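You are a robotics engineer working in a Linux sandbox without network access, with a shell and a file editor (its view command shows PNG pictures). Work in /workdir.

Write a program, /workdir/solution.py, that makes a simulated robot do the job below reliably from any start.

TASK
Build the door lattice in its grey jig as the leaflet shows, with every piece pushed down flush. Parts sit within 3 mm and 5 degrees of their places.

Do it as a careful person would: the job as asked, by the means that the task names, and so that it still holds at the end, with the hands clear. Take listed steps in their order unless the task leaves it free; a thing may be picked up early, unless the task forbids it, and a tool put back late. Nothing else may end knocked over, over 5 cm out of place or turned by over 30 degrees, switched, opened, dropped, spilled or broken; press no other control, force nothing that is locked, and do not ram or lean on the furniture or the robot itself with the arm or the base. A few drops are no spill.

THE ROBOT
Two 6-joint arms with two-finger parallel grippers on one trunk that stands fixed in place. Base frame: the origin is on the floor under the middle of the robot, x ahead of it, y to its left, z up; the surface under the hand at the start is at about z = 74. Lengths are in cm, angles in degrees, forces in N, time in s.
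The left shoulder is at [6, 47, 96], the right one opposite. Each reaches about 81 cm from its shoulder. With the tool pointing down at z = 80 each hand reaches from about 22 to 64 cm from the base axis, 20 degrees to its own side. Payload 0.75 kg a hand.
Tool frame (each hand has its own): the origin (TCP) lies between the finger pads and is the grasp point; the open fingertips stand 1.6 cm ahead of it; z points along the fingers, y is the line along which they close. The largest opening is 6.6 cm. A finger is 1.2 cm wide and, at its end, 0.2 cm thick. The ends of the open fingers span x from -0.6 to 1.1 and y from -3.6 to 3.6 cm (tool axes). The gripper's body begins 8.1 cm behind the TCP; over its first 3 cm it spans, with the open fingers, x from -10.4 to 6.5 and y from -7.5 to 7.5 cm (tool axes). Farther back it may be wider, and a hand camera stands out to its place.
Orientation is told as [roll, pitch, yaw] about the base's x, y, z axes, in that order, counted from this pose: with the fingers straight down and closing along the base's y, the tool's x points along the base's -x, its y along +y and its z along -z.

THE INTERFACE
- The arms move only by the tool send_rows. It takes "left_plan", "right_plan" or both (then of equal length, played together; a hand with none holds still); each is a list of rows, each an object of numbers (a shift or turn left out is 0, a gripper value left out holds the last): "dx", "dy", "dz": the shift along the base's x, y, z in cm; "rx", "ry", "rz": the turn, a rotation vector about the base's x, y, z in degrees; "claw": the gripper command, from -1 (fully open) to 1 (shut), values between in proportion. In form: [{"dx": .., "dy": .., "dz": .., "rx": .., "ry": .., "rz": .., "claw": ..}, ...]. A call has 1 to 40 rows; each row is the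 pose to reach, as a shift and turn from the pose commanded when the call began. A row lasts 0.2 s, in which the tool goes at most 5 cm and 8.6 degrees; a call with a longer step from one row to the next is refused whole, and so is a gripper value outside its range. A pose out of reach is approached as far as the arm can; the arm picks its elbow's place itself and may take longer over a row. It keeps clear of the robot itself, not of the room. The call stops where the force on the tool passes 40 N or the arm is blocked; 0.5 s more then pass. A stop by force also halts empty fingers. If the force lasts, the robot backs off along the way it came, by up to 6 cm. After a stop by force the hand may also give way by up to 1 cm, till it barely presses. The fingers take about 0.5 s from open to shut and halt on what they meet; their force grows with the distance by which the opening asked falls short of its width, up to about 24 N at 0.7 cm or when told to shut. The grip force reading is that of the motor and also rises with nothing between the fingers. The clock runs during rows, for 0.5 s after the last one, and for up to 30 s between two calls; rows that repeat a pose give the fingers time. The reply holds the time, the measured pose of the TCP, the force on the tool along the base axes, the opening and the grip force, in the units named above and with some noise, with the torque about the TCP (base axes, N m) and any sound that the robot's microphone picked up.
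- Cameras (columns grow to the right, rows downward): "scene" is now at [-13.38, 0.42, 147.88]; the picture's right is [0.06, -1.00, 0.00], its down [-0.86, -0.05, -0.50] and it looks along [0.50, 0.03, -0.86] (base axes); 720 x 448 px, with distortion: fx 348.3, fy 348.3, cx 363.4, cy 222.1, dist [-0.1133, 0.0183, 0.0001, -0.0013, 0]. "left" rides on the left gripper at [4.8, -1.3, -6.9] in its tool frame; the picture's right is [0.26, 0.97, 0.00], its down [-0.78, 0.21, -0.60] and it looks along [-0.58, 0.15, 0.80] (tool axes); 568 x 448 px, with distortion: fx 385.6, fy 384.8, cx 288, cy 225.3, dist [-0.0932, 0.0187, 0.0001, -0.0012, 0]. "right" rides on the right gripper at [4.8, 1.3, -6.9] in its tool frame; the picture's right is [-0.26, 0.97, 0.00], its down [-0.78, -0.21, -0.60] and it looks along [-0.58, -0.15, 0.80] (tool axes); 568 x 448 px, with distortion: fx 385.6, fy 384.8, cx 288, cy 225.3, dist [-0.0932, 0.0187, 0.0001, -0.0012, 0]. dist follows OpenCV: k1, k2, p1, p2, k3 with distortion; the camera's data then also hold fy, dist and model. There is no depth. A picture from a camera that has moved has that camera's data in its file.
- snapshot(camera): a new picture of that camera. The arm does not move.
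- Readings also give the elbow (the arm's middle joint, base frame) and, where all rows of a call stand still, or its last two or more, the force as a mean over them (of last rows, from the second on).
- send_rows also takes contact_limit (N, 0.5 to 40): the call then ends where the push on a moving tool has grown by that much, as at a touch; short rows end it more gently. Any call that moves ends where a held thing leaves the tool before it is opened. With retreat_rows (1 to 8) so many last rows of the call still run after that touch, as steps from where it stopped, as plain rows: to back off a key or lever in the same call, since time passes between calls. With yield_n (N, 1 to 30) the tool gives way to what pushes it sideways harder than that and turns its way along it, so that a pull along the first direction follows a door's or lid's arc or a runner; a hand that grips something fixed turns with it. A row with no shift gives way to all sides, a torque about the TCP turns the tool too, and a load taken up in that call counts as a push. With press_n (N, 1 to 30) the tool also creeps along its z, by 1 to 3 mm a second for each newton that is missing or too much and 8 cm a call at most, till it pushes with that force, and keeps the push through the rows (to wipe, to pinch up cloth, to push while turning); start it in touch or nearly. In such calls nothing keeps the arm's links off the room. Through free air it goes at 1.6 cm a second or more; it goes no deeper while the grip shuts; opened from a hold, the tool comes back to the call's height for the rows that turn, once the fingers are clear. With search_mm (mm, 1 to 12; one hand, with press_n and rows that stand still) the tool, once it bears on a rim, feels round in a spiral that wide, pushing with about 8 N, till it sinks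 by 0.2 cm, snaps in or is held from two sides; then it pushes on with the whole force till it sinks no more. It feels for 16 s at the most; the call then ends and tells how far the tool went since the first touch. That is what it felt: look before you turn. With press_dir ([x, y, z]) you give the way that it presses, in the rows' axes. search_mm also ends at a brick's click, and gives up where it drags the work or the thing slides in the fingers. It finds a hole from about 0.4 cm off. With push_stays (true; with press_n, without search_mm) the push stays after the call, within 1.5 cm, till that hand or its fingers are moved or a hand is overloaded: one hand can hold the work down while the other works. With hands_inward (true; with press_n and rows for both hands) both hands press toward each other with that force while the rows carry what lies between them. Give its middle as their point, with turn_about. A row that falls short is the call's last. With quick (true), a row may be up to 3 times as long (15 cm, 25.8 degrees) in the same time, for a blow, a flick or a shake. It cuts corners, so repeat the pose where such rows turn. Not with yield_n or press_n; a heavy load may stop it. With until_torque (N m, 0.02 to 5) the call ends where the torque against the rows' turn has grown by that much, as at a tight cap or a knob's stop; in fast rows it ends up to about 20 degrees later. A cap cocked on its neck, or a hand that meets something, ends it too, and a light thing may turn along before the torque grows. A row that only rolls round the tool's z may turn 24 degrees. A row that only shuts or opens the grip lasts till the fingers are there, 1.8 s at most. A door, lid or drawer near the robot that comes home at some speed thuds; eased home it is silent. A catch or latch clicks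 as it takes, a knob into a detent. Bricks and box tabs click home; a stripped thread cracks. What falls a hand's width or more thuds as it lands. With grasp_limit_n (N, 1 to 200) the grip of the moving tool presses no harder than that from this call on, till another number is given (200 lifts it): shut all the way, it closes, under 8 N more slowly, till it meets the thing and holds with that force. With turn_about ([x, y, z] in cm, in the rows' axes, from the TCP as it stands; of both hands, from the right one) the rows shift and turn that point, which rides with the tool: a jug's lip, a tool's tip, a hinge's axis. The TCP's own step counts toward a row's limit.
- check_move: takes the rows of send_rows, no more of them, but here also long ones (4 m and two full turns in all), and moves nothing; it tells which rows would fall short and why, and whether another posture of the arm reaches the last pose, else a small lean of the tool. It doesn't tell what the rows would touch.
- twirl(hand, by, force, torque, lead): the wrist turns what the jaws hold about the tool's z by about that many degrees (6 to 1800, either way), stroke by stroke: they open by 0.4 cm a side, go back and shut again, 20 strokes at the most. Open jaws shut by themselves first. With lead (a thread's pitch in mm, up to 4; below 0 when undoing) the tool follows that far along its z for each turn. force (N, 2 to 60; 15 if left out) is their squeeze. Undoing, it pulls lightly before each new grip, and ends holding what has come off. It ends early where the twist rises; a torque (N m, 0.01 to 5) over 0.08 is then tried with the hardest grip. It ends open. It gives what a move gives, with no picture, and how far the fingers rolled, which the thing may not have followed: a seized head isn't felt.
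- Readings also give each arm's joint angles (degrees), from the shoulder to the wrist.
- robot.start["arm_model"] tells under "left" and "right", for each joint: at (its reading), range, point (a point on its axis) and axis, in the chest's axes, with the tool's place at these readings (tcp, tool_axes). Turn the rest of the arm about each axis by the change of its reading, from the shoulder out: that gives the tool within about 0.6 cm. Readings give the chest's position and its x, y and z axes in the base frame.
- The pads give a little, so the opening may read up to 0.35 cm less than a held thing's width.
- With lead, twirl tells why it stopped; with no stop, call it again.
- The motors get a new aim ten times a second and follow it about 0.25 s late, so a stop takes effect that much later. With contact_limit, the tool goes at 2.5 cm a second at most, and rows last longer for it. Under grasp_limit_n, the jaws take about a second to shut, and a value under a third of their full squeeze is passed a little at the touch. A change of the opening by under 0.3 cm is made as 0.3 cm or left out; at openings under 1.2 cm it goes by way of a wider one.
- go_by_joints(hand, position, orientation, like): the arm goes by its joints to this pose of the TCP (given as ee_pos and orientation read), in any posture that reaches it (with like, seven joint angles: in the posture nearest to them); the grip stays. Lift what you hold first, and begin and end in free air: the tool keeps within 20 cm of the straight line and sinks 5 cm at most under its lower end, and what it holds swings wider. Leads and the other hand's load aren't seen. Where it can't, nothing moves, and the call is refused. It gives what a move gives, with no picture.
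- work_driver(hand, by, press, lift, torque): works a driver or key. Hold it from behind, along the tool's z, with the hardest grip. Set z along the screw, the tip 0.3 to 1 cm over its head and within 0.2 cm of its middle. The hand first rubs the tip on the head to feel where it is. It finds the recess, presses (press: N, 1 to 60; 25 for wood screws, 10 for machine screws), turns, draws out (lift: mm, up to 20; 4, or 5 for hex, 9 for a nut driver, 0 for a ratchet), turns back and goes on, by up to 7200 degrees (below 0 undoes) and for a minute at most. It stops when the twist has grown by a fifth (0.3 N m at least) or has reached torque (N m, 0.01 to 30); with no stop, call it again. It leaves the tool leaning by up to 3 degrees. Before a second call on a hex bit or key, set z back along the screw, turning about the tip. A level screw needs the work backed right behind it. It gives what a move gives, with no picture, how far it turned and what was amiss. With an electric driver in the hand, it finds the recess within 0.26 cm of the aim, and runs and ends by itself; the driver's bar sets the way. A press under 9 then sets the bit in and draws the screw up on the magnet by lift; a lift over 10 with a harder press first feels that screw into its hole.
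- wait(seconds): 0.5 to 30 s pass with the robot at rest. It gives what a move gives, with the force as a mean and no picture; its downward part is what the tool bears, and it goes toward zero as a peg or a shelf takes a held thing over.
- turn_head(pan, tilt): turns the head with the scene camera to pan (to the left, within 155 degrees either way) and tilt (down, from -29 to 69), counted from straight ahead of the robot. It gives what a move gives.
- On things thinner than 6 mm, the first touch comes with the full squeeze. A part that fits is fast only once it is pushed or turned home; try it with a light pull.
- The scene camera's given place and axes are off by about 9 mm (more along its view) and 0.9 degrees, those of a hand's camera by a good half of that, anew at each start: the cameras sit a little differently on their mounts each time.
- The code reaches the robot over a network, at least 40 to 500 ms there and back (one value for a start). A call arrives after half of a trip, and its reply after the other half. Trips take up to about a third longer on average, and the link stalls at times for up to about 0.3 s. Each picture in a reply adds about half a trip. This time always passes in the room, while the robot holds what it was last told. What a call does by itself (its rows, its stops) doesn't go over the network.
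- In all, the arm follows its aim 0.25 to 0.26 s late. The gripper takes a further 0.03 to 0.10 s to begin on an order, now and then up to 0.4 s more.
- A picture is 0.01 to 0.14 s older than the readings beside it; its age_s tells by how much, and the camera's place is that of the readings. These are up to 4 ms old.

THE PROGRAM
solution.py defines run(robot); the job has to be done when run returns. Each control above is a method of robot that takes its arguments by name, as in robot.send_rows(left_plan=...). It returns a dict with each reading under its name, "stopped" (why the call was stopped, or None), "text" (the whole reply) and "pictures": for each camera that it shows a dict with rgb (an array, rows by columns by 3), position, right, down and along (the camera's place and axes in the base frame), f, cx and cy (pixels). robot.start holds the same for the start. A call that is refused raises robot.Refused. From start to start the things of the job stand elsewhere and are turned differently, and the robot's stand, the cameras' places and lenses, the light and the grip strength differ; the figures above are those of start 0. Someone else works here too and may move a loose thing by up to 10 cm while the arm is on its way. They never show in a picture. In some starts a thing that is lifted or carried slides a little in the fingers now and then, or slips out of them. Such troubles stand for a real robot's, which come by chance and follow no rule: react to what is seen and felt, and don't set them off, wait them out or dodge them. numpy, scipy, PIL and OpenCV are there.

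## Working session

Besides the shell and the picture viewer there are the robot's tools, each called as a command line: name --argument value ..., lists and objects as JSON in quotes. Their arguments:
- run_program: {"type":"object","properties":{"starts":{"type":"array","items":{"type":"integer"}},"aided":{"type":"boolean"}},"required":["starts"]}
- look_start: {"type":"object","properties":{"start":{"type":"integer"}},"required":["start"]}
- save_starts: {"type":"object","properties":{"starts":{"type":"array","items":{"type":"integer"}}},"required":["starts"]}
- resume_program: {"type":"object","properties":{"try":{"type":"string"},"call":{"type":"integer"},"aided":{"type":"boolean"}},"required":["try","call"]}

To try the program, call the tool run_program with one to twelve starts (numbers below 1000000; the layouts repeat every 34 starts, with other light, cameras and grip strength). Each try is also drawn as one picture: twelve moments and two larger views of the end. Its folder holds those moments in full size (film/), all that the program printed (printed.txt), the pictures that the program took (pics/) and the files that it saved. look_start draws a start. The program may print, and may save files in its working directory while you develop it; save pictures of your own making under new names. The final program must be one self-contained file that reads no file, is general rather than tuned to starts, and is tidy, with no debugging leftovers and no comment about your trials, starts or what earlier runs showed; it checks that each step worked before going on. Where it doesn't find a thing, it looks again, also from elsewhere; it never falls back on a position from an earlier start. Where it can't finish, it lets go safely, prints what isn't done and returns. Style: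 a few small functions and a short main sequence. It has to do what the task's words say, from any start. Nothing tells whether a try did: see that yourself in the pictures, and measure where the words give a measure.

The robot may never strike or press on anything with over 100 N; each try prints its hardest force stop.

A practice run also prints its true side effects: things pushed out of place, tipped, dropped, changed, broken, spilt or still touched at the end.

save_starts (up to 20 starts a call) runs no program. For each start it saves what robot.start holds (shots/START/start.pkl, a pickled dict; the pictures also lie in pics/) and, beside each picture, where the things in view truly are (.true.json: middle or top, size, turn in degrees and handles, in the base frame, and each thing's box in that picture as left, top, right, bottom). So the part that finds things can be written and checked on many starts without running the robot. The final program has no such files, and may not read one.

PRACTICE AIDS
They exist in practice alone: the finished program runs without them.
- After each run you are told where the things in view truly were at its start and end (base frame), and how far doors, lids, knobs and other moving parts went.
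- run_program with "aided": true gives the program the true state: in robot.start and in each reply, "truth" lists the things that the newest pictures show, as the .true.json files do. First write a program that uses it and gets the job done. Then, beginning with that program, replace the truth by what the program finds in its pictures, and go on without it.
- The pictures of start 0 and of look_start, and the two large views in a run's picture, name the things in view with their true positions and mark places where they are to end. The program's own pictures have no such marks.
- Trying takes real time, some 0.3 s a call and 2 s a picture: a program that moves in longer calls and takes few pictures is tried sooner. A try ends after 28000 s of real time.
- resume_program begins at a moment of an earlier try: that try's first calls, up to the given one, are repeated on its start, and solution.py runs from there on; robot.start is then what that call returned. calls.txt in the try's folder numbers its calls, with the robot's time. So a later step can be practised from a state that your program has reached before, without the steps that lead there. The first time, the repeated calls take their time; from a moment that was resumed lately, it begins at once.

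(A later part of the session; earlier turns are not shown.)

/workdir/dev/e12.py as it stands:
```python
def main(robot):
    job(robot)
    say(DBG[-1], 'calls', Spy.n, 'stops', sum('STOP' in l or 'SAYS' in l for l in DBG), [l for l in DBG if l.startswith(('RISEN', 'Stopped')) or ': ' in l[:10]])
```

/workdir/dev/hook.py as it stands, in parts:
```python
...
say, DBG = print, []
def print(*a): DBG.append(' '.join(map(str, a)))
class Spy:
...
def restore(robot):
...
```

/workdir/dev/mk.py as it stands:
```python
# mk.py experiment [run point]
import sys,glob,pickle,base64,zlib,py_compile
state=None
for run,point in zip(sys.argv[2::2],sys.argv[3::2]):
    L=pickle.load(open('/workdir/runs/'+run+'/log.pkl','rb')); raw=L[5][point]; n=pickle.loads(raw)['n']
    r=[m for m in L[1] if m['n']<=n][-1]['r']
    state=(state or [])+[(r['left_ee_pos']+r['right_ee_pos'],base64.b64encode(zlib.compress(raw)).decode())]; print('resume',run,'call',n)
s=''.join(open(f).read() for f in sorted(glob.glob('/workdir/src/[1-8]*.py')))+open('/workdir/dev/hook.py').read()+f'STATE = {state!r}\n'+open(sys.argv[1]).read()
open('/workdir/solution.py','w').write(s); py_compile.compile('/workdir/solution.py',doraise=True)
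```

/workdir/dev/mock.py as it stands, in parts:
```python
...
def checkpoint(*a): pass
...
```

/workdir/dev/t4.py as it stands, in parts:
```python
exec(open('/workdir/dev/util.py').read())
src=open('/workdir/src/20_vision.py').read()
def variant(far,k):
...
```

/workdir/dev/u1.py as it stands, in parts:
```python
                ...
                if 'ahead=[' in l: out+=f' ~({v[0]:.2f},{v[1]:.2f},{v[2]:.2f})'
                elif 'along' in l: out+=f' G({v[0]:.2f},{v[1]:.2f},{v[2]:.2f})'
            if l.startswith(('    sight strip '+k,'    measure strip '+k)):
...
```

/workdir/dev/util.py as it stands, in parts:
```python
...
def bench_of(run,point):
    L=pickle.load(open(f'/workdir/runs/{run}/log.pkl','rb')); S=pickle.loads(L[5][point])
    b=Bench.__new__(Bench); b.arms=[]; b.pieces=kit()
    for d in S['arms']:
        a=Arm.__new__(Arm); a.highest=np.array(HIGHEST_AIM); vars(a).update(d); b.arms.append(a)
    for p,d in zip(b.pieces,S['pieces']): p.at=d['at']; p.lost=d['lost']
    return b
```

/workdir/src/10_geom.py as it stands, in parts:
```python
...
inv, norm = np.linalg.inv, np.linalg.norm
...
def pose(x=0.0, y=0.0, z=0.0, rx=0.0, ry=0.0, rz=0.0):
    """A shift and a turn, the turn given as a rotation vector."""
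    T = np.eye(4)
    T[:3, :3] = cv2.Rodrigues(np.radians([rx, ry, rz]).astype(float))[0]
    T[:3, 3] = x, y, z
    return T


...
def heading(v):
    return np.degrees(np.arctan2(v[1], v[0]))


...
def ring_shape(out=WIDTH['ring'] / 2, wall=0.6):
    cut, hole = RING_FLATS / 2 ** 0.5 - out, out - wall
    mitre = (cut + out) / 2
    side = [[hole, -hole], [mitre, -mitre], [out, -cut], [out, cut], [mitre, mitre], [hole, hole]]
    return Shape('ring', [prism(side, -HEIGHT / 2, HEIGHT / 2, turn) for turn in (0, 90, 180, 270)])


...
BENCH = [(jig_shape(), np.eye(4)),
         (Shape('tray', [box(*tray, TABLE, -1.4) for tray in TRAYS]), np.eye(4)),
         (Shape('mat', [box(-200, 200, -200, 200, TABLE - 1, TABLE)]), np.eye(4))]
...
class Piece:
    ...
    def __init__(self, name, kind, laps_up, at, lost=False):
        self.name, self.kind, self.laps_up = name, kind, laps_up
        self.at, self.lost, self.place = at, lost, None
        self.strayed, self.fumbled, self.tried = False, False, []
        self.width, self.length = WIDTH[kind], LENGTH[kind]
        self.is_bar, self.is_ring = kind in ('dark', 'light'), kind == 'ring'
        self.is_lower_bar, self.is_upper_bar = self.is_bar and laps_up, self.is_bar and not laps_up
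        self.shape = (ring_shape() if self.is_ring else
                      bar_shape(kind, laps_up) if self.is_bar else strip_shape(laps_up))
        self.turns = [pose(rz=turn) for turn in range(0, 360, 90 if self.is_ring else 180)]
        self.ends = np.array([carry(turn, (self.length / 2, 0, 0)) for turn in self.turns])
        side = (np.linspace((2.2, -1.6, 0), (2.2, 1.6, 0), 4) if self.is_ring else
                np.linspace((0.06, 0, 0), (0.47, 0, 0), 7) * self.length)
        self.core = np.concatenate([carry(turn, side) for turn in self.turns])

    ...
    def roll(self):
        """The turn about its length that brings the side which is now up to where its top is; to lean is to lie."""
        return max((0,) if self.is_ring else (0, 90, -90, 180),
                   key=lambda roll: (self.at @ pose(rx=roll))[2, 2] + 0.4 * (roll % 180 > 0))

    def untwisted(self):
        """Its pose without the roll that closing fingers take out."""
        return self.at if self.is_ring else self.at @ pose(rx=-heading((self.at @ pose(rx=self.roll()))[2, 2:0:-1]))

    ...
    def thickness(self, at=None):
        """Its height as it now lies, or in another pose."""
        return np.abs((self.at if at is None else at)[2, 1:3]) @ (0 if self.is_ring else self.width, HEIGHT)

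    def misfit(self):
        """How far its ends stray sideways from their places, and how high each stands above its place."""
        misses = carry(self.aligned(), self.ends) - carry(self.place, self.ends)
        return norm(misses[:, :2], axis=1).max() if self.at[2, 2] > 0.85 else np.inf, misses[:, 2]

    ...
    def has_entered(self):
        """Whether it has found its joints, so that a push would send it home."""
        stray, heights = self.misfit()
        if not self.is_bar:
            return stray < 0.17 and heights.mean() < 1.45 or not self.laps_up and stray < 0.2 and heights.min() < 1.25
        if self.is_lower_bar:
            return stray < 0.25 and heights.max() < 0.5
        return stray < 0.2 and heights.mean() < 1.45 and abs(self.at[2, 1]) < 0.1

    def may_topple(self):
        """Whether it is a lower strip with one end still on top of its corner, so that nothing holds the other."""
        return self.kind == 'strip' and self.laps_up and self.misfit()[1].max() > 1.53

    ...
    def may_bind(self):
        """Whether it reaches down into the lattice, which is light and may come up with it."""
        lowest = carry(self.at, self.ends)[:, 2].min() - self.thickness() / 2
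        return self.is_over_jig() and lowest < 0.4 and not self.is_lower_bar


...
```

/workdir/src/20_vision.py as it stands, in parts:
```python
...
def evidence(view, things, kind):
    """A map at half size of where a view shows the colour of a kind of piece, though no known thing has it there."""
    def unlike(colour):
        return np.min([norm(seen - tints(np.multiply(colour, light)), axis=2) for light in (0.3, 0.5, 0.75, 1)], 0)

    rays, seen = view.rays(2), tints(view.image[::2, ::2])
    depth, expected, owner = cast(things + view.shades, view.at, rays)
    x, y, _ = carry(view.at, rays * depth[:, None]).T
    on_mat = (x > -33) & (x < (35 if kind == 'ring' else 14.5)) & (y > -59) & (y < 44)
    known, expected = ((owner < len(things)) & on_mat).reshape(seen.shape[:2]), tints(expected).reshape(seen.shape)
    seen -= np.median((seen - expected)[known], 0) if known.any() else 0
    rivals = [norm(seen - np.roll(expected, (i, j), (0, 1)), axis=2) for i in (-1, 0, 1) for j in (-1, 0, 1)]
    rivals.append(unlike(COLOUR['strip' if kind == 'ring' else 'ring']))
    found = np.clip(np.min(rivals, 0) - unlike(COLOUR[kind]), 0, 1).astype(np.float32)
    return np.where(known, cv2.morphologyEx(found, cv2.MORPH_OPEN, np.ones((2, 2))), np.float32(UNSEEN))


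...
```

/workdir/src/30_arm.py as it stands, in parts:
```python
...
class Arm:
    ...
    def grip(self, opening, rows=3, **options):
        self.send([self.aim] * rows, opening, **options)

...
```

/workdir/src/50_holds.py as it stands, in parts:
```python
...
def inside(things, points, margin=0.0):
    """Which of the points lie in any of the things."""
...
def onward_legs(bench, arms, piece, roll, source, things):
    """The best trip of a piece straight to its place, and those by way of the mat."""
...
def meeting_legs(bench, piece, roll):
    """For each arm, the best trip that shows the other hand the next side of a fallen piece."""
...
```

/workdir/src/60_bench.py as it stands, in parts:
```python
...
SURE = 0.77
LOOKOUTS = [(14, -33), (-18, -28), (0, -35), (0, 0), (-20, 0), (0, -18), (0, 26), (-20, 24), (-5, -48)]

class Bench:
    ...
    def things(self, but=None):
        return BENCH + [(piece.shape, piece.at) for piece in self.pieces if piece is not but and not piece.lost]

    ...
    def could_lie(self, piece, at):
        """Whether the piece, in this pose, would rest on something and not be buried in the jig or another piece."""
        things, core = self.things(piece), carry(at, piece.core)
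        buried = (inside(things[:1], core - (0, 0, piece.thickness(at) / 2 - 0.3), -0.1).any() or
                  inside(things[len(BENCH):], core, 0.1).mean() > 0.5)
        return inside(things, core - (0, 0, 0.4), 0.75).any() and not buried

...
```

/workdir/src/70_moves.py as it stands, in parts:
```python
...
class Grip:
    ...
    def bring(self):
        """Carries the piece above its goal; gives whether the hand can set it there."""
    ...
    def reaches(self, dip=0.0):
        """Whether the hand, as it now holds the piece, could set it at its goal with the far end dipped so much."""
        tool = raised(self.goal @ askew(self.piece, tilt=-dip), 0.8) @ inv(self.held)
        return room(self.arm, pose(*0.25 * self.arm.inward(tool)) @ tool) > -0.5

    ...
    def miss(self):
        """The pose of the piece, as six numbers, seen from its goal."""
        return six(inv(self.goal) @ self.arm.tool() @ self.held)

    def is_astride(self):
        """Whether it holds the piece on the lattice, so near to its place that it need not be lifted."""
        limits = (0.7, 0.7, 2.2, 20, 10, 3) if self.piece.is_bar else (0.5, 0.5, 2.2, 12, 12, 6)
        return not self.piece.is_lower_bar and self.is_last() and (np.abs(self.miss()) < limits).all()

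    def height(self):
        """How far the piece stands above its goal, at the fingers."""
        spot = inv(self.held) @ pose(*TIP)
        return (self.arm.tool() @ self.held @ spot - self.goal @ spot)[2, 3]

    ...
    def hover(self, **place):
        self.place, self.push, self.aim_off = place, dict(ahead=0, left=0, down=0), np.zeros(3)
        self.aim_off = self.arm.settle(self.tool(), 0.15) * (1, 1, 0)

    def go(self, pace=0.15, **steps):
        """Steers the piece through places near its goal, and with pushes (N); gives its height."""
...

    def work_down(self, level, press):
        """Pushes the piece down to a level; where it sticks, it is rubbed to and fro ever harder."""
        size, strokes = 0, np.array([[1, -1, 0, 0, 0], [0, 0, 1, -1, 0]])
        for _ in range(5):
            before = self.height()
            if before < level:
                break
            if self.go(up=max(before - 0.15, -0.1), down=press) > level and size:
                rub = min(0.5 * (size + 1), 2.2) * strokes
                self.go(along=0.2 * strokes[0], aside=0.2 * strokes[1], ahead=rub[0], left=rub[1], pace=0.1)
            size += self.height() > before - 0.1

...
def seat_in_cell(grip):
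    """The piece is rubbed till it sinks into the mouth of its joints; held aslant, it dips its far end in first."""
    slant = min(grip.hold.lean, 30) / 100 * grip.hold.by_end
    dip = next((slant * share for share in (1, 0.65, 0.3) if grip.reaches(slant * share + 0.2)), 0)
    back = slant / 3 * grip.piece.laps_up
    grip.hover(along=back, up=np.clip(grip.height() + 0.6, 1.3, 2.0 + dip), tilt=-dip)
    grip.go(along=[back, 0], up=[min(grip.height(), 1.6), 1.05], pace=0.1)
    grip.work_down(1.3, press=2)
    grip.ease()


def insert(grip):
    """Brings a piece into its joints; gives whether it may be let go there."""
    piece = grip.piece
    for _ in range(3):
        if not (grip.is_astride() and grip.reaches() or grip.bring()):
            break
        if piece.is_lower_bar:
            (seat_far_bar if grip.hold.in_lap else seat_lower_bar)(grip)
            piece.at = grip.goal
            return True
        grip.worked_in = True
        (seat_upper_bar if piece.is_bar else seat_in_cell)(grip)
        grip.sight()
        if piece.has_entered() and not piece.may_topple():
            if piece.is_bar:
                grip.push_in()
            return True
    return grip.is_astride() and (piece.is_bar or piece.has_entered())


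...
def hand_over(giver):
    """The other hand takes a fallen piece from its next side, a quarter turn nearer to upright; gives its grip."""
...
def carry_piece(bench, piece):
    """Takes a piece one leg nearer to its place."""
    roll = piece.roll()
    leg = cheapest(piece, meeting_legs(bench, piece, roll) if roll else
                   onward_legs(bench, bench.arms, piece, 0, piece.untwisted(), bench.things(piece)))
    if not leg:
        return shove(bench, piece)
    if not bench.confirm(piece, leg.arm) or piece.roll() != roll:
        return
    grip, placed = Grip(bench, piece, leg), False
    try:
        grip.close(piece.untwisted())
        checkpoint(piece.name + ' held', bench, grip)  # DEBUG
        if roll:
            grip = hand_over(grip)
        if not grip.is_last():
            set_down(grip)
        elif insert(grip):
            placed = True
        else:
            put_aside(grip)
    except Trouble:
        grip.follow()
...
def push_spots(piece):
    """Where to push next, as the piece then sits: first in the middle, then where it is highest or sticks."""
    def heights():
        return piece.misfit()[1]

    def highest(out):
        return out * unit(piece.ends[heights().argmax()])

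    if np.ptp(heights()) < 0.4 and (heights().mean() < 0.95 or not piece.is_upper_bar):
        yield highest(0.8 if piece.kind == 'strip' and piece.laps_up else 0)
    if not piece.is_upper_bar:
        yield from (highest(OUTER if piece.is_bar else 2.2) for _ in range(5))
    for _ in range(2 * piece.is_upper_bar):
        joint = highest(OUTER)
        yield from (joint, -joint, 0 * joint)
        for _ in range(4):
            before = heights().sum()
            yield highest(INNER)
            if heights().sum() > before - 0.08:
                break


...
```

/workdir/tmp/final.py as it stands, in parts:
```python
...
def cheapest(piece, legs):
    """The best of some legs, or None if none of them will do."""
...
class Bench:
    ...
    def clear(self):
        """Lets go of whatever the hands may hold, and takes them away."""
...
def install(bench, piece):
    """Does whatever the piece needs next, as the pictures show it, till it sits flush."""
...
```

```bash
cd /workdir && cp -r src src_063 && python3 - <<'EOF'
def sub(f,a,b):
    s=open(f).read(); assert s.count(a)==1,(f,a,s.count(a)); open(f,'w').write(s.replace(a,b))
G,V,H,B,M,N='src/10_geom.py','src/20_vision.py','src/50_holds.py','src/60_bench.py','src/70_moves.py','src/80_main.py'
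sub(V,"& (y < 44)","& (y < 49.5)")
sub(B,"inside(things[:1], core - (0, 0, piece.thickness(at)","inside(BENCH[::2], core - (0, 0, piece.thickness(at)")
sub(B,"not be buried in the jig or another piece.","not be buried in jig, mat or other piece.")
sub(B,"(0, 26), (-20, 24), (-5, -48)]","(0, 26), (-20, 24), (-5, -48), (-5, 42)]")
sub(G,'''        self.shape = (ring_shape()''','''        self.is_lower_strip, self.is_upper_strip = kind == 'strip' and laps_up, kind == 'strip' and not laps_up
        self.shape = (ring_shape()''')
sub(G,'''        if not self.is_bar:
            return stray < 0.17 and heights.mean() < 1.45 or not self.laps_up and stray < 0.2 and heights.min() < 1.25
''','''        if self.is_upper_strip and heights.min() < 1.25:
            return stray < 0.18 + 0.06 * np.ptp(heights)
        if not self.is_bar:
            return stray < 0.17 and heights.mean() < 1.45
''')
sub(G,"return self.kind == 'strip' and self.laps_up and self.misfit()","return self.is_lower_strip and self.misfit()")
sub(M,"yield highest(0.8 if piece.kind == 'strip' and piece.laps_up else 0)","yield highest(0.8 if piece.is_lower_strip else 0)")
sub(M,'''    def work_down(self, level, press):''','''    def alight(self, up):
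        """Lowers the piece to the mouth of its joints; if it lands beside it, it hops and comes down anew."""
        for hops in range(4):
            self.go(up=[2.3, up] if hops else min(self.height(), up), pace=0.1)
            stray = self.miss()[:2] - (self.place['along'] / 2, 0)
            if norm(stray) < 0.17 or self.height() < 1.15:
                break
            self.aim_off -= 0.5 * self.goal[:3, :2] @ stray

    def work_down(self, level, press):''')
sub(M,'''    slant = min(grip.hold.lean, 30) / 100 * grip.hold.by_end
    dip = next((slant * share for share in (1, 0.65, 0.3) if grip.reaches(slant * share + 0.2)), 0)
    back = slant / 3 * grip.piece.laps_up
    grip.hover(along=back, up=np.clip(grip.height() + 0.6, 1.3, 2.0 + dip), tilt=-dip)
    grip.go(along=[back, 0], up=[min(grip.height(), 1.6), 1.05], pace=0.1)
''','''    slant = min(grip.hold.lean / 20, 1) * grip.hold.by_end
    dip = next((slant * dip for dip in (0.3, 0.2, 0.1) if grip.reaches(slant * dip + 0.2)), 0)
    grip.hover(along=0.1 * slant, up=np.clip(grip.height() + 0.6, 1.3, 2.0 + dip), tilt=-dip)
    grip.alight(1.15 + dip)
    grip.go(along=0, up=1.05, pace=0.1)
''')
sub(M,'''    """Brings a piece into its joints; gives whether it may be let go there."""
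    piece = grip.piece
    for _ in range(3):
        if not (grip.is_astride() and grip.reaches() or grip.bring()):
            break
''','''    """Brings a piece into its joints; gives whether it may be let go there.

    An upper strip that reaches into its cell is rather let go than lifted, as the lower one may cling to it."""
    piece = grip.piece
    for _ in range(3):
        clings = piece.is_upper_strip and piece.may_bind()
        if clings and grip.worked_in and piece.misfit()[1].min() < 0.9:
            break
        if not (grip.is_astride() and grip.reaches() or not clings and grip.bring()):
            break
''')
sub(M,"    return grip.is_astride() and (piece.is_bar or piece.has_entered())","    return grip.is_astride() and (piece.is_bar or piece.has_entered() or clings and grip.worked_in)")
sub(M,"(0.5, 0.5, 2.2, 12, 12, 6)","(0.5, 0.5, 2.2, 12, 14, 6)")
EOF
cat dev/e20.py; cat > tmp/sd.py <<'EOF'
exec(open('/workdir/dev/util.py').read())
import re
run='063_start175'; b=bench_of(run,'strip 5 done'); T=open(f'/workdir/runs/{run}/dbg.txt').read().split('\n')
p=b.pieces[9]; b.pieces[13].at=pose(-20,0,-1.3)
for l in T:
    if l.startswith('    measure strip 2') and float(l.split()[3])>0.78:
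        v=np.array(re.findall(r'\[([^\]]*)\]',l)[1].split(),float)
        if v[2]<0.2 or v[2]>0.6: continue
        p.at=pose(*v); r=p.roll()
        m=min(meeting_legs(b,p,r),key=lambda l:l.cost); o=onward_legs(b,b.arms,p,r,p.untwisted(),b.things(p))[0]
        print(v[:3],round(heading(p.at[:2,0])),r,'meet',round(m.cost,1),'mat',round(o.cost,1),o.hold and o.hold.key)
EOF
python3 tmp/sd.py
```

```text
def main(robot):
    b = restore(robot)
    for p in b.pieces[8:10]:
        install(b, p); checkpoint(p.name + ' done', b)
    b.clear(); say('ok', Spy.n)
[ 6.56 -5.75  0.35] -53 90 meet inf mat inf None
[ 7.07 -5.7   0.37] -63 90 meet inf mat inf None
[ 6.27 -6.2   0.26] -46 90 meet inf mat inf None
[ 5.67 -7.16  0.37] -26 90 meet inf mat inf None
[ 5.59 -8.84  0.39] 1 90 meet inf mat 4.5 (90, -2.7, 0.0, 0, 30)
[ 5.59 -6.64  0.36] -35 90 meet inf mat inf None
[ 5.53 -8.24  0.41] -9 90 meet inf mat 5.1 (90, -2.7, 0.0, 0, 34)
[ 5.41 -7.24  0.36] 51 90 meet inf mat 4.1 (90, -2.7, 0.0, 0, 30)
[ 6.04 -7.04  0.27] 44 90 meet inf mat 4.1 (90, -2.7, 0.0, 0, 30)
[ 6.07 -6.85  0.28] 41 90 meet inf mat 4.0 (90, -2.0, 0.0, 0, 30)
[ 6.02 -6.74  0.29] 39 90 meet inf mat 4.0 (90, -2.7, 0.0, 0, 30)
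[ 5.56 -4.4   0.4 ] -1 90 meet inf mat 6.0 (90, -2.7, 0.0, 0, 41)
```

```bash
cd /workdir && python3 - <<'EOF'
def sub(f,a,b):
    s=open(f).read(); assert s.count(a)==1,(f,a,s.count(a)); open(f,'w').write(s.replace(a,b))
M='src/70_moves.py'
sub(M,'''    leg = cheapest(piece, meeting_legs(bench, piece, roll) if roll else
                   onward_legs(bench, bench.arms, piece, 0, piece.untwisted(), bench.things(piece)))
''','''    meeting = roll and cheapest(piece, meeting_legs(bench, piece, roll))
    leg = meeting or cheapest(piece, onward_legs(bench, bench.arms, piece, roll, piece.untwisted(), bench.things(piece)))
''')
sub(M,'''        if roll:
            grip = hand_over(grip)''','''        if meeting:
            grip = hand_over(grip)''')
EOF
cat > dev/e22.py <<'EOF'
def main(robot):
    b = restore(robot)
    for p in b.pieces[8:16]:
        install(b, p); checkpoint(p.name + ' done', b)
    b.clear(); say('ok', Spy.n, [l for l in DBG if l.startswith(('RISEN', 'Stopped')) or ': ' in l[:10]])
EOF
python3 dev/final.py tmp/final_check.py; python3 dev/mk.py dev/e12.py; timeout 100 python3 dev/mock.py "{'skip':13, 1:(5.5,-7,40,90)}" | cut -c1-110 | grep -v "measure\|sight" | head -12; python3 dev/mk.py dev/e22.py 063_start176 'bar 8 done' 063_start175 'strip 4 done' 063_start177 'strip 4 done'
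```

```text
1778 lines; over 120: [1533]
long functions [('cast', 24), ('insert', 23), ('carry_piece', 28), ('install', 23), ('__init__', 25)]
strip 6 right (0, 1.0, 0.0, 180, 25) [ 6.6 -6.6 -0.1] 2.6
MOCK (5.5, -7, 40, 90) strip 6
   STOP 11 left the tool
strip 6: the right arm was stopped
    seek strip 6 4.7 -19.4 0.67 [ 5.42 -6.74  1.19 -0.7   1.26 37.83]
    seek strip 6 5.4 -6.7 0.83 [ 5.83 -7.01  0.97 -0.14  0.93 39.91]
strip 6 right (-90, -1.4, 0.0, 0, 20) [-20.     0.    -1.85] 2.3
strip 6: strip 6 is not in the fingers
strip 6 right (-90, -2.0, 0.0, 0, 20) [-20.     0.    -1.85] 2.5
strip 6: strip 6 is not in the fingers
strip 6 right (-90, -2.7, 0.0, 0, 20) [-20.     0.    -1.85] 2.6
strip 6: strip 6 is not in the fingers
resume 063_start176 call 616
resume 063_start175 call 841
resume 063_start177 call 993
Traceback (most recent call last):
  File "/workdir/dev/mock.py", line 97, in <module>
    build(b); b.clear()
    ~~~~~^^^
  File "solution.py", line 1787, in build
  File "solution.py", line 1781, in install
Impasse: strip 6 does not go in
```

resume_program --try "063_start176" --call 616

```text
start 176: the program ran to its end; ended at 2052 s after 568 calls; force stops 1, the hardest at 40 N; side effects: none; picture: runs/064_start176/film.png
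truly, at the start (base frame, cm): 
truly, at the end (base frame, cm): frame bar middle [66.5, -3.0, 76.0], turned -90.0 degrees; lattice strip middle [59.6, -3.0, 76.0], turned -90.0 degrees; lattice strip middle [53.0, -3.0, 76.0], turned -90.0 degrees; frame bar middle [46.1, -3.0, 76.0], turned -90.0 degrees; frame bar middle [56.3, 7.2, 76.0], turned 0.0 degrees; lattice strip middle [56.3, 0.3, 76.1], turned 0.0 degrees; lattice strip middle [56.3, -6.3, 76.1], turned -180.0 degrees; frame bar middle [56.3, -13.2, 76.1], turned 180.0 degrees; diagonal brace middle [62.9, 3.6, 76.0], turned 45.0 degrees; diagonal brace middle [62.9, 3.6, 76.0], turned 135.0 degrees; diagonal brace middle [62.8, -9.6, 76.0], turned -45.0 degrees; diagonal brace middle [62.9, -9.6, 76.0], turned 45.0 degrees; diagonal brace middle [49.7, 3.6, 76.0], turned 135.0 degrees; diagonal brace middle [49.7, 3.6, 76.1], turned 46.0 degrees; diagonal brace middle [49.7, -9.6, 76.0], turned 45.0 degrees; diagonal brace middle [49.7, -9.6, 76.0], turned -45.0 degrees
ok 1184 ['RISEN bar 7 (np.float64(0.018716971716454932), array([0.03, 0.26]))']
```

resume_program --try "063_start177" --call 993

```text
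start 177: the program ran to its end; ended at 2601 s after 228 calls; force stops 0; side effects: none; picture: runs/065_start177/film.png
truly, at the start (base frame, cm): 
truly, at the end (base frame, cm): frame bar middle [66.5, -3.0, 76.0], turned -90.0 degrees; lattice strip middle [59.6, -3.0, 76.0], turned -90.0 degrees; lattice strip middle [53.0, -3.0, 76.0], turned -90.0 degrees; frame bar middle [46.1, -3.0, 76.0], turned -90.0 degrees; frame bar middle [56.3, 7.2, 76.1], turned 0.0 degrees; lattice strip middle [56.3, 0.3, 76.0], turned 0.0 degrees; lattice strip middle [56.3, -6.3, 76.0], turned 180.0 degrees; frame bar middle [56.3, -13.2, 76.0], turned 180.0 degrees; diagonal brace middle [62.8, 3.6, 76.0], turned 46.0 degrees; diagonal brace middle [62.8, 3.6, 76.0], turned 135.0 degrees; diagonal brace middle [62.8, -9.7, 76.0], turned -45.0 degrees; diagonal brace middle [62.8, -9.6, 76.0], turned 45.0 degrees; diagonal brace middle [49.7, 3.6, 76.0], turned 135.0 degrees; diagonal brace middle [49.7, 3.6, 76.0], turned 45.0 degrees; diagonal brace middle [49.7, -9.6, 76.0], turned 45.0 degrees; diagonal brace middle [49.7, -9.6, 76.0], turned -45.0 degrees
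ok 1221 []
```

```bash
cd /workdir && sed -i "s/elif 'along' in l: out+=f' G/elif re.match(r' *go up=[^=]*->',l): out+=f' A({v[0]:.2f},{v[1]:.2f},{v[2]:.2f})'\n                elif 'along' in l: out+=f' G/" dev/u1.py && W=900 python3 dev/u1.py 12345678 064 065; grep -n "STOP\|SAYS" runs/064_start176/dbg.txt | cut -c1-250; ls runs | tail -3
```

```text
1 064_176  |r 2.7,180,47 A(-.12,.09,1.61) A(.01,.03,1.39) G(.03,.04,1.36) ~(.14,-.11,1.15) S[-.23,.16 1.3/2.1] LIFT A(-.09,-.16,.04) P |r 2.7,180,47 A(-.05,-.05,1.36) G(-.05,-.01,1.01) S[-.05,-.04 1.0/1.5] M[-.01,-.01 1.5/.3] P M[-.05,-.06 .0/.1]
2 064_176  |r 2.2,-90,30 A(-.04,-.05,1.42) G(-.04,-.06,1.41) ~(.03,-.14,1.38) ~(.05,-.15,1.33) ~(.05,-.10,1.28) S[.01,-.04 1.3/1.3] M[-.01,-.02 1.3/1.4] P M[-.04,-.04 .0/.0]
3 064_176  |l 1.0,180,10 A(-.03,-.02,1.30) G(-.08,-.02,1.28) S[.01,.01 1.5/1.2] M[-.00,-.01 1.4/1.2] P M[-.03,-.02 .1/1.3] P M[.01,-.03 .4/-.0] P M[.02,-.01 .0/.1]
4 064_176  |r 1.0,180,0 A(.08,.04,1.18) G(.07,.03,1.00) S[.04,.01 .8/.8] M[.04,.07 .9/.9] P M[.02,.02 .0/-.0]
5 064_176  |l 2.7,180,30 A(.06,-.19,1.55) A(.10,.03,1.47) G(-.06,.01,1.35) ~(-.05,.03,1.18) S[-.13,.02 1.3/1.4] M[-.01,.04 1.3/1.4] P M[-.00,.01 -.0/.0]
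5 065_177  |l 2.0,180,30 A(-.03,-.00,1.46) G(-.08,.01,1.22) S[-.08,.03 1.3/1.3] M[.01,.03 1.3/1.4] P M[-.07,.03 .0/.0]
6 064_176  |r 1.4,180,25 A(-.10,-.02,1.48) G(.02,.22,.87) S[-.70,-.05 .9/.6] M[.01,-.00 .1/1.1] P M[.09,.02 .0/.0]
6 065_177  |r 1.0,180,25 A(.14,.01,1.43) G(.01,.06,1.39) ~(-.01,.01,1.29) ~(-.00,.01,1.26) S[-.13,.01 1.2/1.2] M[-.01,.01 1.2/1.3] P M[-.04,.02 .1/.0]
7 064_176  |r 2.0,180,20 A(-.03,.04,1.47) G(-.11,.03,1.41) ~(-.05,-.04,1.23) S[-.08,.01 1.2/1.2] M[-.06,.05 1.2/1.2] P M[-.02,.02 .1/.0]
7 065_177  |r 1.0,180,20 A(.07,.00,1.39) G(.03,-.03,1.35) ~(-.07,.03,1.28) S[-.07,.00 1.4/1.1] M[-.03,.03 1.4/1.1] P M[-.02,-.01 .0/.0]
8 064_176  |r 1.0,180,0 A(-.00,-.05,1.36) G(-.00,-.05,1.33) S[.08,.01 1.1/1.1] M[.00,.06 1.2/1.4] P M[.02,.02 .0/.0]
8 065_177  |r 1.0,180,0 A(-.07,-.01,1.49) G(-.07,-.01,1.46) ~(-.03,.03,1.48) ~(-.02,-.03,1.44) ~(-.03,-.04,1.41) ~(-.03,-.01,1.38) S[-.07,-.03 1.3/1.5] M[.03,.01 1.4/1.4] P M[.01,-.05 .0/.0]
063_start177
064_start176
065_start177
```

```bash
cd /workdir && python3 - <<'EOF'
def sub(f,a,b):
    s=open(f).read(); assert s.count(a)==1,(f,a,s.count(a)); open(f,'w').write(s.replace(a,b))
M='src/70_moves.py'
sub(M,'''    roll = piece.roll()
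    meeting =''','''    roll, others = piece.roll(), bench.things(piece)
    meeting =''')
sub(M,"piece, roll, piece.untwisted(), bench.things(piece)))\n    if not leg:\n        return shove","piece, roll, piece.untwisted(), others))\n    if not leg:\n        return shove")
EOF
grep -n "sight strip [16]" runs/064_start176/dbg.txt | cut -c1-200; python3 dev/final.py tmp/final_check.py; python3 dev/mk.py dev/e12.py
```

```text
11:    sight strip 1 0.86 [-0.07 -0.    0.01  0.06 -1.51 -0.1 ] [   6.46    6.76    2.86    1.31    0.37 -135.  ]
24:    sight strip 1 0.87 [-0.11 -0.06  0.18 -0.13 -4.97 -0.02] [   6.88    6.65    1.63    6.09    2.92 -134.93]
35:    sight strip 1 0.92 [-0.03  0.02  0.05  0.04  0.96 -0.  ] [   6.05    6.31    2.68   -1.42   -0.38 -135.38]
39:    sight strip 1 0.9 [ 0.03 -0.07  0.    0.06 -0.93 -0.04] [-20.09   0.15   2.85  -1.72  -0.05 179.9 ]
87:    sight strip 1 0.94 [-0.    0.    0.03  0.04 -0.66  0.  ] [   6.86    6.41    2.95    0.49    0.48 -135.26]
95:    sight strip 1 0.97 [ 0.04  0.08 -0.04  0.01 -3.72 -0.03] [   6.61    6.66    1.16    3.75    1.62 -134.92]
339:    sight strip 6 0.61 [-0.08 -0.01  0.05  0.06 -0.01 -0.  ] [   6.43   -6.62    2.31   -1.25   -0.11 -135.3 ]
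350:    sight strip 6 0.2 [-0.71  0.05  0.14  0.24 -0.24  0.07] [   7.06   -6.07    0.64   -2.41   -1.81 -135.24]
1778 lines; over 120: []
long functions [('cast', 24), ('insert', 23), ('carry_piece', 28), ('install', 23), ('__init__', 25)]
```

run_program --starts '[172,178,179,180]'

```text
start 172: the program ran to its end; ended at 2433 s after 1339 calls; force stops 0; side effects: none; picture: runs/066_start172/film.png
truly, at the start (base frame, cm): 
truly, at the end (base frame, cm): frame bar middle [66.5, -3.0, 76.0], turned -90.0 degrees; lattice strip middle [59.6, -3.0, 76.0], turned -90.0 degrees; lattice strip middle [53.0, -3.0, 76.0], turned -90.0 degrees; frame bar middle [46.1, -3.0, 76.0], turned -90.0 degrees; frame bar middle [56.3, 7.2, 76.0], turned 0.0 degrees; lattice strip middle [56.3, 0.3, 76.0], turned 0.0 degrees; lattice strip middle [56.3, -6.3, 76.0], turned 180.0 degrees; frame bar middle [56.3, -13.2, 76.0], turned -180.0 degrees; diagonal brace middle [62.9, 3.6, 76.0], turned 45.0 degrees; diagonal brace middle [62.9, 3.6, 76.1], turned 135.0 degrees; diagonal brace middle [62.9, -9.6, 76.0], turned -45.0 degrees; diagonal brace middle [62.8, -9.6, 76.0], turned 46.0 degrees; diagonal brace middle [49.7, 3.6, 76.0], turned 135.0 degrees; diagonal brace middle [49.7, 3.6, 76.0], turned 45.0 degrees; diagonal brace middle [49.7, -9.6, 76.0], turned 45.0 degrees; diagonal brace middle [49.7, -9.6, 76.0], turned -45.0 degrees
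All pieces sit flush in the jig. calls 1339 stops 0 []

start 178: the program ran to its end; ended at 3675 s after 1941 calls; force stops 0; side effects: none; picture: runs/066_start178/film.png
truly, at the start (base frame, cm): 
truly, at the end (base frame, cm): frame bar middle [66.5, -3.0, 76.0], turned -90.0 degrees; lattice strip middle [59.6, -3.0, 76.0], turned -90.0 degrees; lattice strip middle [53.0, -3.0, 76.0], turned -90.0 degrees; frame bar middle [46.1, -3.0, 76.0], turned -90.0 degrees; frame bar middle [56.3, 7.2, 76.0], turned 0.0 degrees; lattice strip middle [56.3, 0.3, 76.0], turned 0.0 degrees; lattice strip middle [56.3, -6.3, 76.0], turned -180.0 degrees; frame bar middle [56.4, -13.2, 76.0], turned -180.0 degrees; diagonal brace middle [62.9, 3.6, 76.0], turned 45.0 degrees; diagonal brace middle [62.9, 3.6, 76.0], turned 135.0 degrees; diagonal brace middle [62.9, -9.6, 76.0], turned -45.0 degrees; diagonal brace middle [62.9, -9.6, 76.0], turned 45.0 degrees; diagonal brace middle [49.7, 3.6, 76.0], turned 135.0 degrees; diagonal brace middle [49.7, 3.6, 76.0], turned 45.0 degrees; diagonal brace middle [49.7, -9.6, 76.0], turned 45.0 degrees; diagonal brace middle [49.7, -9.6, 76.0], turned -45.0 degrees
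All pieces sit flush in the jig. calls 1941 stops 2 ['bar 1: the right arm was stopped', 'bar 1: the left arm was stopped', 'bar 1: bar 1 is not in the fingers']

start 179: the program ran to its end; ended at 2994 s after 1559 calls; force stops 0; side effects: none; picture: runs/066_start179/film.png
truly, at the start (base frame, cm): 
truly, at the end (base frame, cm): frame bar middle [66.5, -3.0, 76.0], turned -90.0 degrees; lattice strip middle [59.6, -3.0, 76.0], turned -90.0 degrees; lattice strip middle [53.0, -3.0, 76.0], turned -90.0 degrees; frame bar middle [46.1, -3.0, 76.0], turned -90.0 degrees; frame bar middle [56.3, 7.2, 76.0], turned 0.0 degrees; lattice strip middle [56.3, 0.3, 76.0], turned 0.0 degrees; lattice strip middle [56.3, -6.3, 76.1], turned -180.0 degrees; frame bar middle [56.3, -13.2, 76.0], turned 180.0 degrees; diagonal brace middle [62.9, 3.6, 76.0], turned 45.0 degrees; diagonal brace middle [62.9, 3.6, 76.1], turned 135.0 degrees; diagonal brace middle [62.9, -9.6, 76.0], turned -45.0 degrees; diagonal brace middle [62.9, -9.6, 76.0], turned 45.0 degrees; diagonal brace middle [49.7, 3.6, 76.0], turned 135.0 degrees; diagonal brace middle [49.7, 3.6, 76.0], turned 45.0 degrees; diagonal brace middle [49.8, -9.6, 76.0], turned 45.0 degrees; diagonal brace middle [49.7, -9.6, 76.1], turned -45.0 degrees
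All pieces sit flush in the jig. calls 1559 stops 1 ['bar 3: the left arm was stopped', 'ring 1: ring 1 is not in the fingers']

start 180: the program ran to its end; ended at 2706 s after 1258 calls; force stops 0; side effects: none; picture: runs/066_start180/film.png
truly, at the start (base frame, cm): 
truly, at the end (base frame, cm): frame bar middle [66.5, -3.0, 76.0], turned -90.0 degrees; lattice strip middle [59.6, -3.0, 76.0], turned -90.0 degrees; lattice strip middle [53.0, -3.0, 76.0], turned -90.0 degrees; frame bar middle [46.1, -3.0, 76.0], turned -90.0 degrees; frame bar middle [56.3, 7.2, 76.0], turned 0.0 degrees; lattice strip middle [56.3, 0.3, 76.0], turned 0.0 degrees; lattice strip middle [56.3, -6.3, 76.0], turned -180.0 degrees; frame bar middle [56.3, -13.2, 76.0], turned 180.0 degrees; diagonal brace middle [62.9, 3.6, 76.0], turned 45.0 degrees; diagonal brace middle [62.9, 3.6, 76.0], turned 134.0 degrees; diagonal brace middle [62.9, -9.6, 76.0], turned -45.0 degrees; diagonal brace middle [62.9, -9.6, 76.0], turned 45.0 degrees; diagonal brace middle [49.7, 3.6, 76.0], turned 135.0 degrees; diagonal brace middle [49.7, 3.7, 76.0], turned 45.0 degrees; diagonal brace middle [49.7, -9.6, 76.0], turned 45.0 degrees; diagonal brace middle [49.7, -9.6, 76.0], turned -45.0 degrees
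All pieces sit flush in the jig. calls 1258 stops 0 ['RISEN strip 5 (np.float64(0.030552621338429516), array([0.22, 0.09]))']
```

```bash
cd /workdir && W=260 python3 dev/u1.py 15678 066; python3 dev/b5.py 'bar 5' 066 | cut -c1-500; python3 dev/k3.py 066_start178 'bar 1' 12 330; cat dev/ends.py; python3 dev/ends.py 2 066_start172 066_start178 066_start179 066_start180
```

```text
1 066_172  |r 2.7,180,47 A(.12,-.02,1.43) G(-.04,-.01,1.34) ~(-.02,-.02,1.20) S[-.04,-.01 1.4/1.2] M[.04,-.00 1.2/1.3] P M[.01,-.03 .0/.0]
1 066_178  |r 2.7,180,47 A(-.01,-.03,1.42) G(-.06,-.06,1.30) S[-.03,.00 1.1/1.3] M[-.01,.06 1.0/1.3] P M[-.01,-.01 -.0/-.0]
1 066_179  |r 2.7,180,47 A(-.14,.04,1.65) A(.06,-.02,1.40) G(-.01,.05,1.29) ~(-.01,.04,1.20) ~(-.00,.07,1.03) S[-.07,.10 1.1/1.3] M[-.01,-.04 1.4/1.1] P M[-.04,-.00 .0/.0]
1 066_180  |r 2.7,180,44 A(.03,.06,1.62) G(-.01,.01,1.30) ~(-.02,-.03,1.39) S[-.11,-.01 1.3/1.2] M[-.04,.01 1.1/1.2] P M[-.03,.00 -.0/.5] P M[.00,-.01 .1/-.0]
5 066_172  |l 2.0,180,30 A(-.03,.02,1.47) G(-.12,-.03,1.36) ~(-.05,-.05,1.29) ~(-.08,-.03,1.22) S[-.03,.01 1.3/1.2] M[-.01,-.01 1.3/1.3] P M[-.00,-.03 .0/.6] P M[-.09,-.04 .0/.0]
5 066_178  |l 2.7,180,30 A(.09,.03,1.44) G(-.14,.02,1.29) ~(-.01,.07,1.11) S[.01,-.01 1.2/1.1] M[-.04,-.04 1.2/1.1] P M[-.06,-.01 .0/.0]
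5 066_179  |l 2.0,180,30 A(.01,.05,1.38) G(-.06,-.02,1.30) ~(-.01,-.01,1.16) S[.03,.01 1.3/1.1] M[-.03,-.03 1.3/1.0] P M[-.11,-.01 .0/.1]
5 066_180  |l 2.7,180,30 A(-.16,.01,1.61) A(.14,-.02,1.38) G(-.10,-.00,1.25) ~(-.07,.03,1.06) S[-.16,-.01 1.2/1.6] M[-.10,-.03 1.1/1.6] P M[.04,-.04 .0/-.0]
6 066_172  |r 1.4,180,25 A(.03,.13,1.56) G(-.45,.09,1.61) ~(-.09,-.01,1.33) ~(-.17,.01,1.27) ~(-.21,.02,1.18) S[-.18,-.00 1.1/1.6] M[.11,-.01 1.6/1.1] P M[-.01,.01 1.5/.2] P M[.11,.03 -.0/.0]
6 066_178  |r 1.0,180,25 A(-.06,.13,1.48) G(-.12,.13,1.45) ~(-.09,.13,1.40) ~(-.13,.13,1.39) ~(-.13,.14,1.37) ~(-.13,.15,1.39) S[-.15,.16 1.3/1.7] A(.23,-.04,1.44) A(.21,.00,1.41) G(.19,-.02,1.38) ~(.28,-.04,1.34) S[.95,-.14 1.0/.1] A(.31,-.03,1.20) A(.28,-.03,1.16) A(.
6 066_179  |r 1.0,180,25 A(-.03,-.03,1.39) G(-.13,.01,1.32) ~(-.12,.03,1.19) S[-.09,-.02 1.1/1.3] M[-.04,.01 1.1/1.3] P M[.02,-.01 .0/.0]
6 066_180  |r 1.0,180,25 A(.20,-.05,1.44) G(-.05,-.08,1.33) ~(-.03,-.02,1.28) S[-.11,.01 1.2/1.1] M[.01,.01 1.1/1.3] P M[.00,.00 -.0/.0]
7 066_172  |r 1.4,180,20 A(.21,-.01,1.52) G(-.11,.01,1.32) ~(-.01,.03,1.09) S[-.03,.04 1.1/1.1] M[-.03,.04 1.1/1.1] P M[-.05,-.01 .0/.0]
7 066_178  |r 1.0,180,20 A(-.03,-.01,1.38) G(-.03,-.01,1.37) ~(-.07,.00,1.15) S[.03,-.01 1.0/1.2] M[-.04,.05 1.1/1.2] P M[.01,.04 .0/.2] P M[.00,.06 .0/.0]
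7 066_179  |r 1.4,180,20 A(-.02,-.06,1.35) G(-.12,-.05,1.33) ~(-.04,-.03,1.29) ~(-.07,-.01,1.15) S[-.09,-.02 1.2/1.1] M[-.03,.06 1.2/1.1] P M[-.06,.00 .0/.0]
7 066_180  |r 1.0,180,20 A(-.00,-.03,1.33) G(-.13,-.08,1.25) S[-.03,-.01 1.1/1.1] M[-.09,.01 1.2/1.1] P M[.04,-.01 -.0/.0]
8 066_172  |r 1.0,180,0 A(-.03,-.03,1.50) G(-.01,-.14,1.47) ~(-.00,-.12,1.46) ~(.01,-.10,1.45) ~(-.00,-.01,1.40) ~(.01,-.02,1.39) S[-.01,-.08 1.5/1.4] A(.00,.07,1.30) G(.00,.06,1.29) S[.04,.07 1.3/1.1] M[.01,-.01 1.3/1.3] P M[-.01,-.01 .0/.0]
8 066_178  |r 1.0,180,0 A(.01,-.17,1.49) A(-.01,-.04,1.22) G(-.01,-.05,1.20) S[-.04,-.05 1.2/1.2] M[.04,.06 1.2/1.2] P M[.04,.06 .0/.0]
8 066_179  |r 1.0,180,0 A(.03,-.04,1.38) G(.02,-.05,1.35) ~(-.02,-.05,1.33) ~(-.02,-.05,1.31) ~(-.02,-.05,1.30) S[.03,-.04 1.3/1.3] M[-.01,.10 1.3/1.4] P M[.04,.04 .4/1.1] P M[.01,.02 .8/-.0] P M[.04,.02 .0/.2] P M[-.00,.01 .0/.0]
8 066_180  |r 1.0,180,0 A(.04,.02,1.40) G(.04,.01,1.39) ~(-.00,-.03,1.40) ~(-.00,-.02,1.39) ~(.03,.02,1.34) ~(.04,.04,1.34) S[.01,-.04 1.4/1.4] M[.01,.07 1.4/1.4] P M[-.09,.05 .0/.0]
066_172 5  |G S[1.0/0.8 x0.03 y-0.06 r-0] g7:0.88 g12:0.85 g17:0.85 g22:0.82 M[1.0/0.7 x0.03 y-0.01 r1] Pl0 M[1.0/0.6 x0.01 y-0.01 r3] Pl10 M[0.1/1.4 x0.01 y0.03 r1] Pl-10 M[1.6/0.2 x-0.04 y0.01 r-2] Pl0 M[0.1/0.2 x-0.02 y0.07 r-1] Pl-3 M[0.1/0.0 x-0.01 y0.04 r-1]
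066_178 9  |G~ S[1.3/1.6 x0.08 y0.03 r0] S[1.3/1.2 x0.01 y0.01 r0] g7:1.17 g12:1.16 g17:1.16 g22:1.07 M[1.1/1.1 x-0.05 y0.05 r-1] Pl-10 M[1.6/0.8 x-0.06 y-0.05 r-8] M[1.6/0.8 x0.06 y0.07 r-8] M[1.2/1.0 x-0.08 y-0.02 r-9] M[1.2/1.1 x0.01 y-0.01 r-9] |G S[1.2/1.1 x0.00 y0.06 r0] g7:0.99 g12:0.96 g17:0.96 g22:0.96 M[1.3/0.9 x-0.12 y0.00 r-1] Pl10 M[0.5/2.3 x0.11 y-0.08 r-3] M[0.5/2.3 x0.12 y-0.01 r-3] |G S[1.3/1.0 x-0.08 y0.00 r-0] g7:0.98 g12:0.98 g17:0.97 g22:0.83 M[1.3/0.7 x-0.10 y0.03 r-1] Pl10
066_179 5  |G~ S[1.2/1.2 x-0.02 y0.02 r-0] g7:0.82 M[0.8/0.9 x0.02 y-0.01 r-1] Pl0 M[0.7/0.8 x0.00 y0.00 r0] Pl-10 M[1.2/0.4 x0.01 y-0.02 r0] Pl10 M[0.5/1.2 x0.05 y0.02 r-3] Pl0 M[0.2/0.1 x-0.03 y0.06 r-2] Pl3 M[0.1/0.1 x-0.02 y0.07 r-3]
066_180 3  |G S[1.3/1.2 x-0.01 y-0.04 r0] g7:1.24 g12:1.01 g17:0.95 g22:0.55 M[1.2/0.2 x-0.02 y0.05 r1] Pl10 M[0.0/0.8 x0.03 y0.03 r-0] Pl-10 M[0.8/0.1 x-0.03 y0.02 r-1] Pl0 M[0.1/0.0 x-0.04 y0.08 r-1]
== 066_start178 bar 1
left (0, 0, 0, 0, 10) ->-19.,0. c18.4: M0 0.98(-0.5,17.5,-1.01 y-0 p0 r0) g1.1 S1 0.55(-19.0,0.1,3.01 y-90 p-0 r-0)
right (0, 11.3, 0.4, 90, 34) ->10.2,0. c14.2: M2 0.97(-19.1,0.1,-1.31 y-90 p-0 r-0) g0.85 S3 0.78(10.2,-0.3,2.75 y-90 p0 r3) M4 0.33(10.3,0.0,0.16 y90 p0 r-1) M5 0.34(10.3,0.0,0.13 y90 p0 r-3) M6 0.32(10.3,0.0,0.12 y-90 p-0 r5) k0.98 M7 0.7(10.2,0.0,0.25 y-90 p0 r-59)
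DRAG l 10.01 13.26 0.55 | -0. -5. -0. | -11.51 -42.97 -28.5  d-0.03 -0.02 0.11 d2.14 3.64 -0.09 M8 0.23(10.2,-4.3,0.94 y-90 p-3 r-61) k0.96 M9 0.83(11.1,-0.1,0.53 y87 p-0 r82)
DRAG r  10.75 -13.28 0.85 | -0. 5. -0. | 0. -44. 0. d0.01 -0.13 -0.03 !!STOP 142 stopped in row 11 (right hand): the force on the tool changed by as much as was asked; the commanded  T: right arm was stopped M10 0.0(11.5,-0.1,-0.83 y88 p-1 r1) k1.0 M11 0.79(7.8,0.7,0.12 y-76 p-2 r-91)
DRAG l  5.26 13.31 0.86 | -0. -5. -0. | -9.16 -34.19 -29.05 d-0.14 0.03 -0.76 !!STOP 172 stopped in row 7 (left hand): the force on the tool changed by as much as was asked; the commanded po T:e left arm was stopped M12 0.77(8.1,0.6,0.13 y-78 p-2 r-91) k0.97 M13 0.77(8.1,0.6,0.13 y-78 p-2 r-91)
DRAG l  5.73 13.08 0.9 | -0. -5. -0. | -20.91 -36.22 -57.45 d-0.03 0.03 -0.14 d0.08 0.21 0.06 M14 0.43(7.9,-2.5,-0.16 y-74 p-1 r11) k0.99 M15 0.78(6.9,0.3,0.12 y-73 p-2 r-91)
left (90, -8.0, 0.0, 0, 44) ->-19.,0. c6.9: M16 0.83(6.9,0.3,0.13 y-73 p-2 r-91) g1.5 S17 0.6(-19.1,-0.3,2.96 y-90 p0 r-90)
right (90, 1.5, 0.0, 0, 0) ->-19.,0. c1.9: M18 0.79(-19.0,-0.0,-1.35 y-90 p0 r-90) g0.0 T: is not in the fingers M19 0.0(-19.4,0.2,-1.00 y-90 p-0 r-0) k0.98 k0.99 M20 0.98(-25.9,-5.9,-1.49 y-90 p-0 r-90)
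right (90, -1.5, 0.0, 0, 0) ->-19.,0. c2.0: M21 1.0(-25.9,-5.9,-1.53 y-90 p-0 r-91) g1.5 S22 0.78(-19.2,0.0,2.74 y-0 p0 r-46)
left (0, 6.7, 0.0, 180, 0) ->-19.,0. c19.6: g1.1 S23 0.56(-19.0,-0.1,2.88 y90 p-0 r-1)
right (0, 11.3, 0.4, 90, 38) ->10.2,0. c14.4: M24 0.96(-19.1,0.2,-1.31 y90 p0 r0) g0.85 S25 0.81(9.9,-0.2,2.11 y-89 p1 r3) M26 0.92(10.2,0.0,-0.13 y90 p0 r1)
# ends.py run... : last hand pictures of runs
import sys,glob,cv2,numpy as np
sys.path.insert(0,'/workdir/dev')
from mont import mont
ims=[]
for r in sys.argv[2:]:
    fs=sorted(glob.glob(f'/workdir/runs/{r}/pics/*.png'),key=lambda s:int(s.split('/')[-1].split('_')[0]))
    im=cv2.imread(fs[-1])[::-1,::-1].copy(); cv2.putText(im,r,(5,22),0,0.7,(0,255,255),2); ims.append(im)
mont(ims,int(sys.argv[1]),'/workdir/tmp/s.png')
```

```bash
cd /workdir && cp -r src src_066 && python3 dev/final.py && grep -c "DEBUG\|pickle\|open(" solution.py; tail -5 solution.py
```

```text
1778 lines; over 120: []
long functions [('cast', 24), ('insert', 23), ('carry_piece', 28), ('install', 23), ('__init__', 25)]
0
        build(bench)
    except (Trouble, Impasse) as trouble:
        print(f'Stopped: {trouble}.')
    left = [piece.name for piece in bench.pieces if piece.lost or not piece.is_flush(0.28)]
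    print(f'Not flush in the jig: {", ".join(left)}.' if left else 'All pieces sit flush in the jig.')
```

run_program --starts '[20]'

```text
start 20: the program ran to its end; ended at 584 s after 264 calls; force stops 0; side effects: none; picture: runs/067_start20/film.png
truly, at the start (base frame, cm): 
truly, at the end (base frame, cm): 
Stopped: bar 1 does not go in.
Not flush in the jig: bar 1, bar 2, bar 3, bar 4, bar 5, bar 6, bar 7, bar 8, strip 1, strip 2, strip 3, strip 4, strip 5, strip 6, strip 7, strip 8, ring 1, ring 2, ring 3, ring 4.
```

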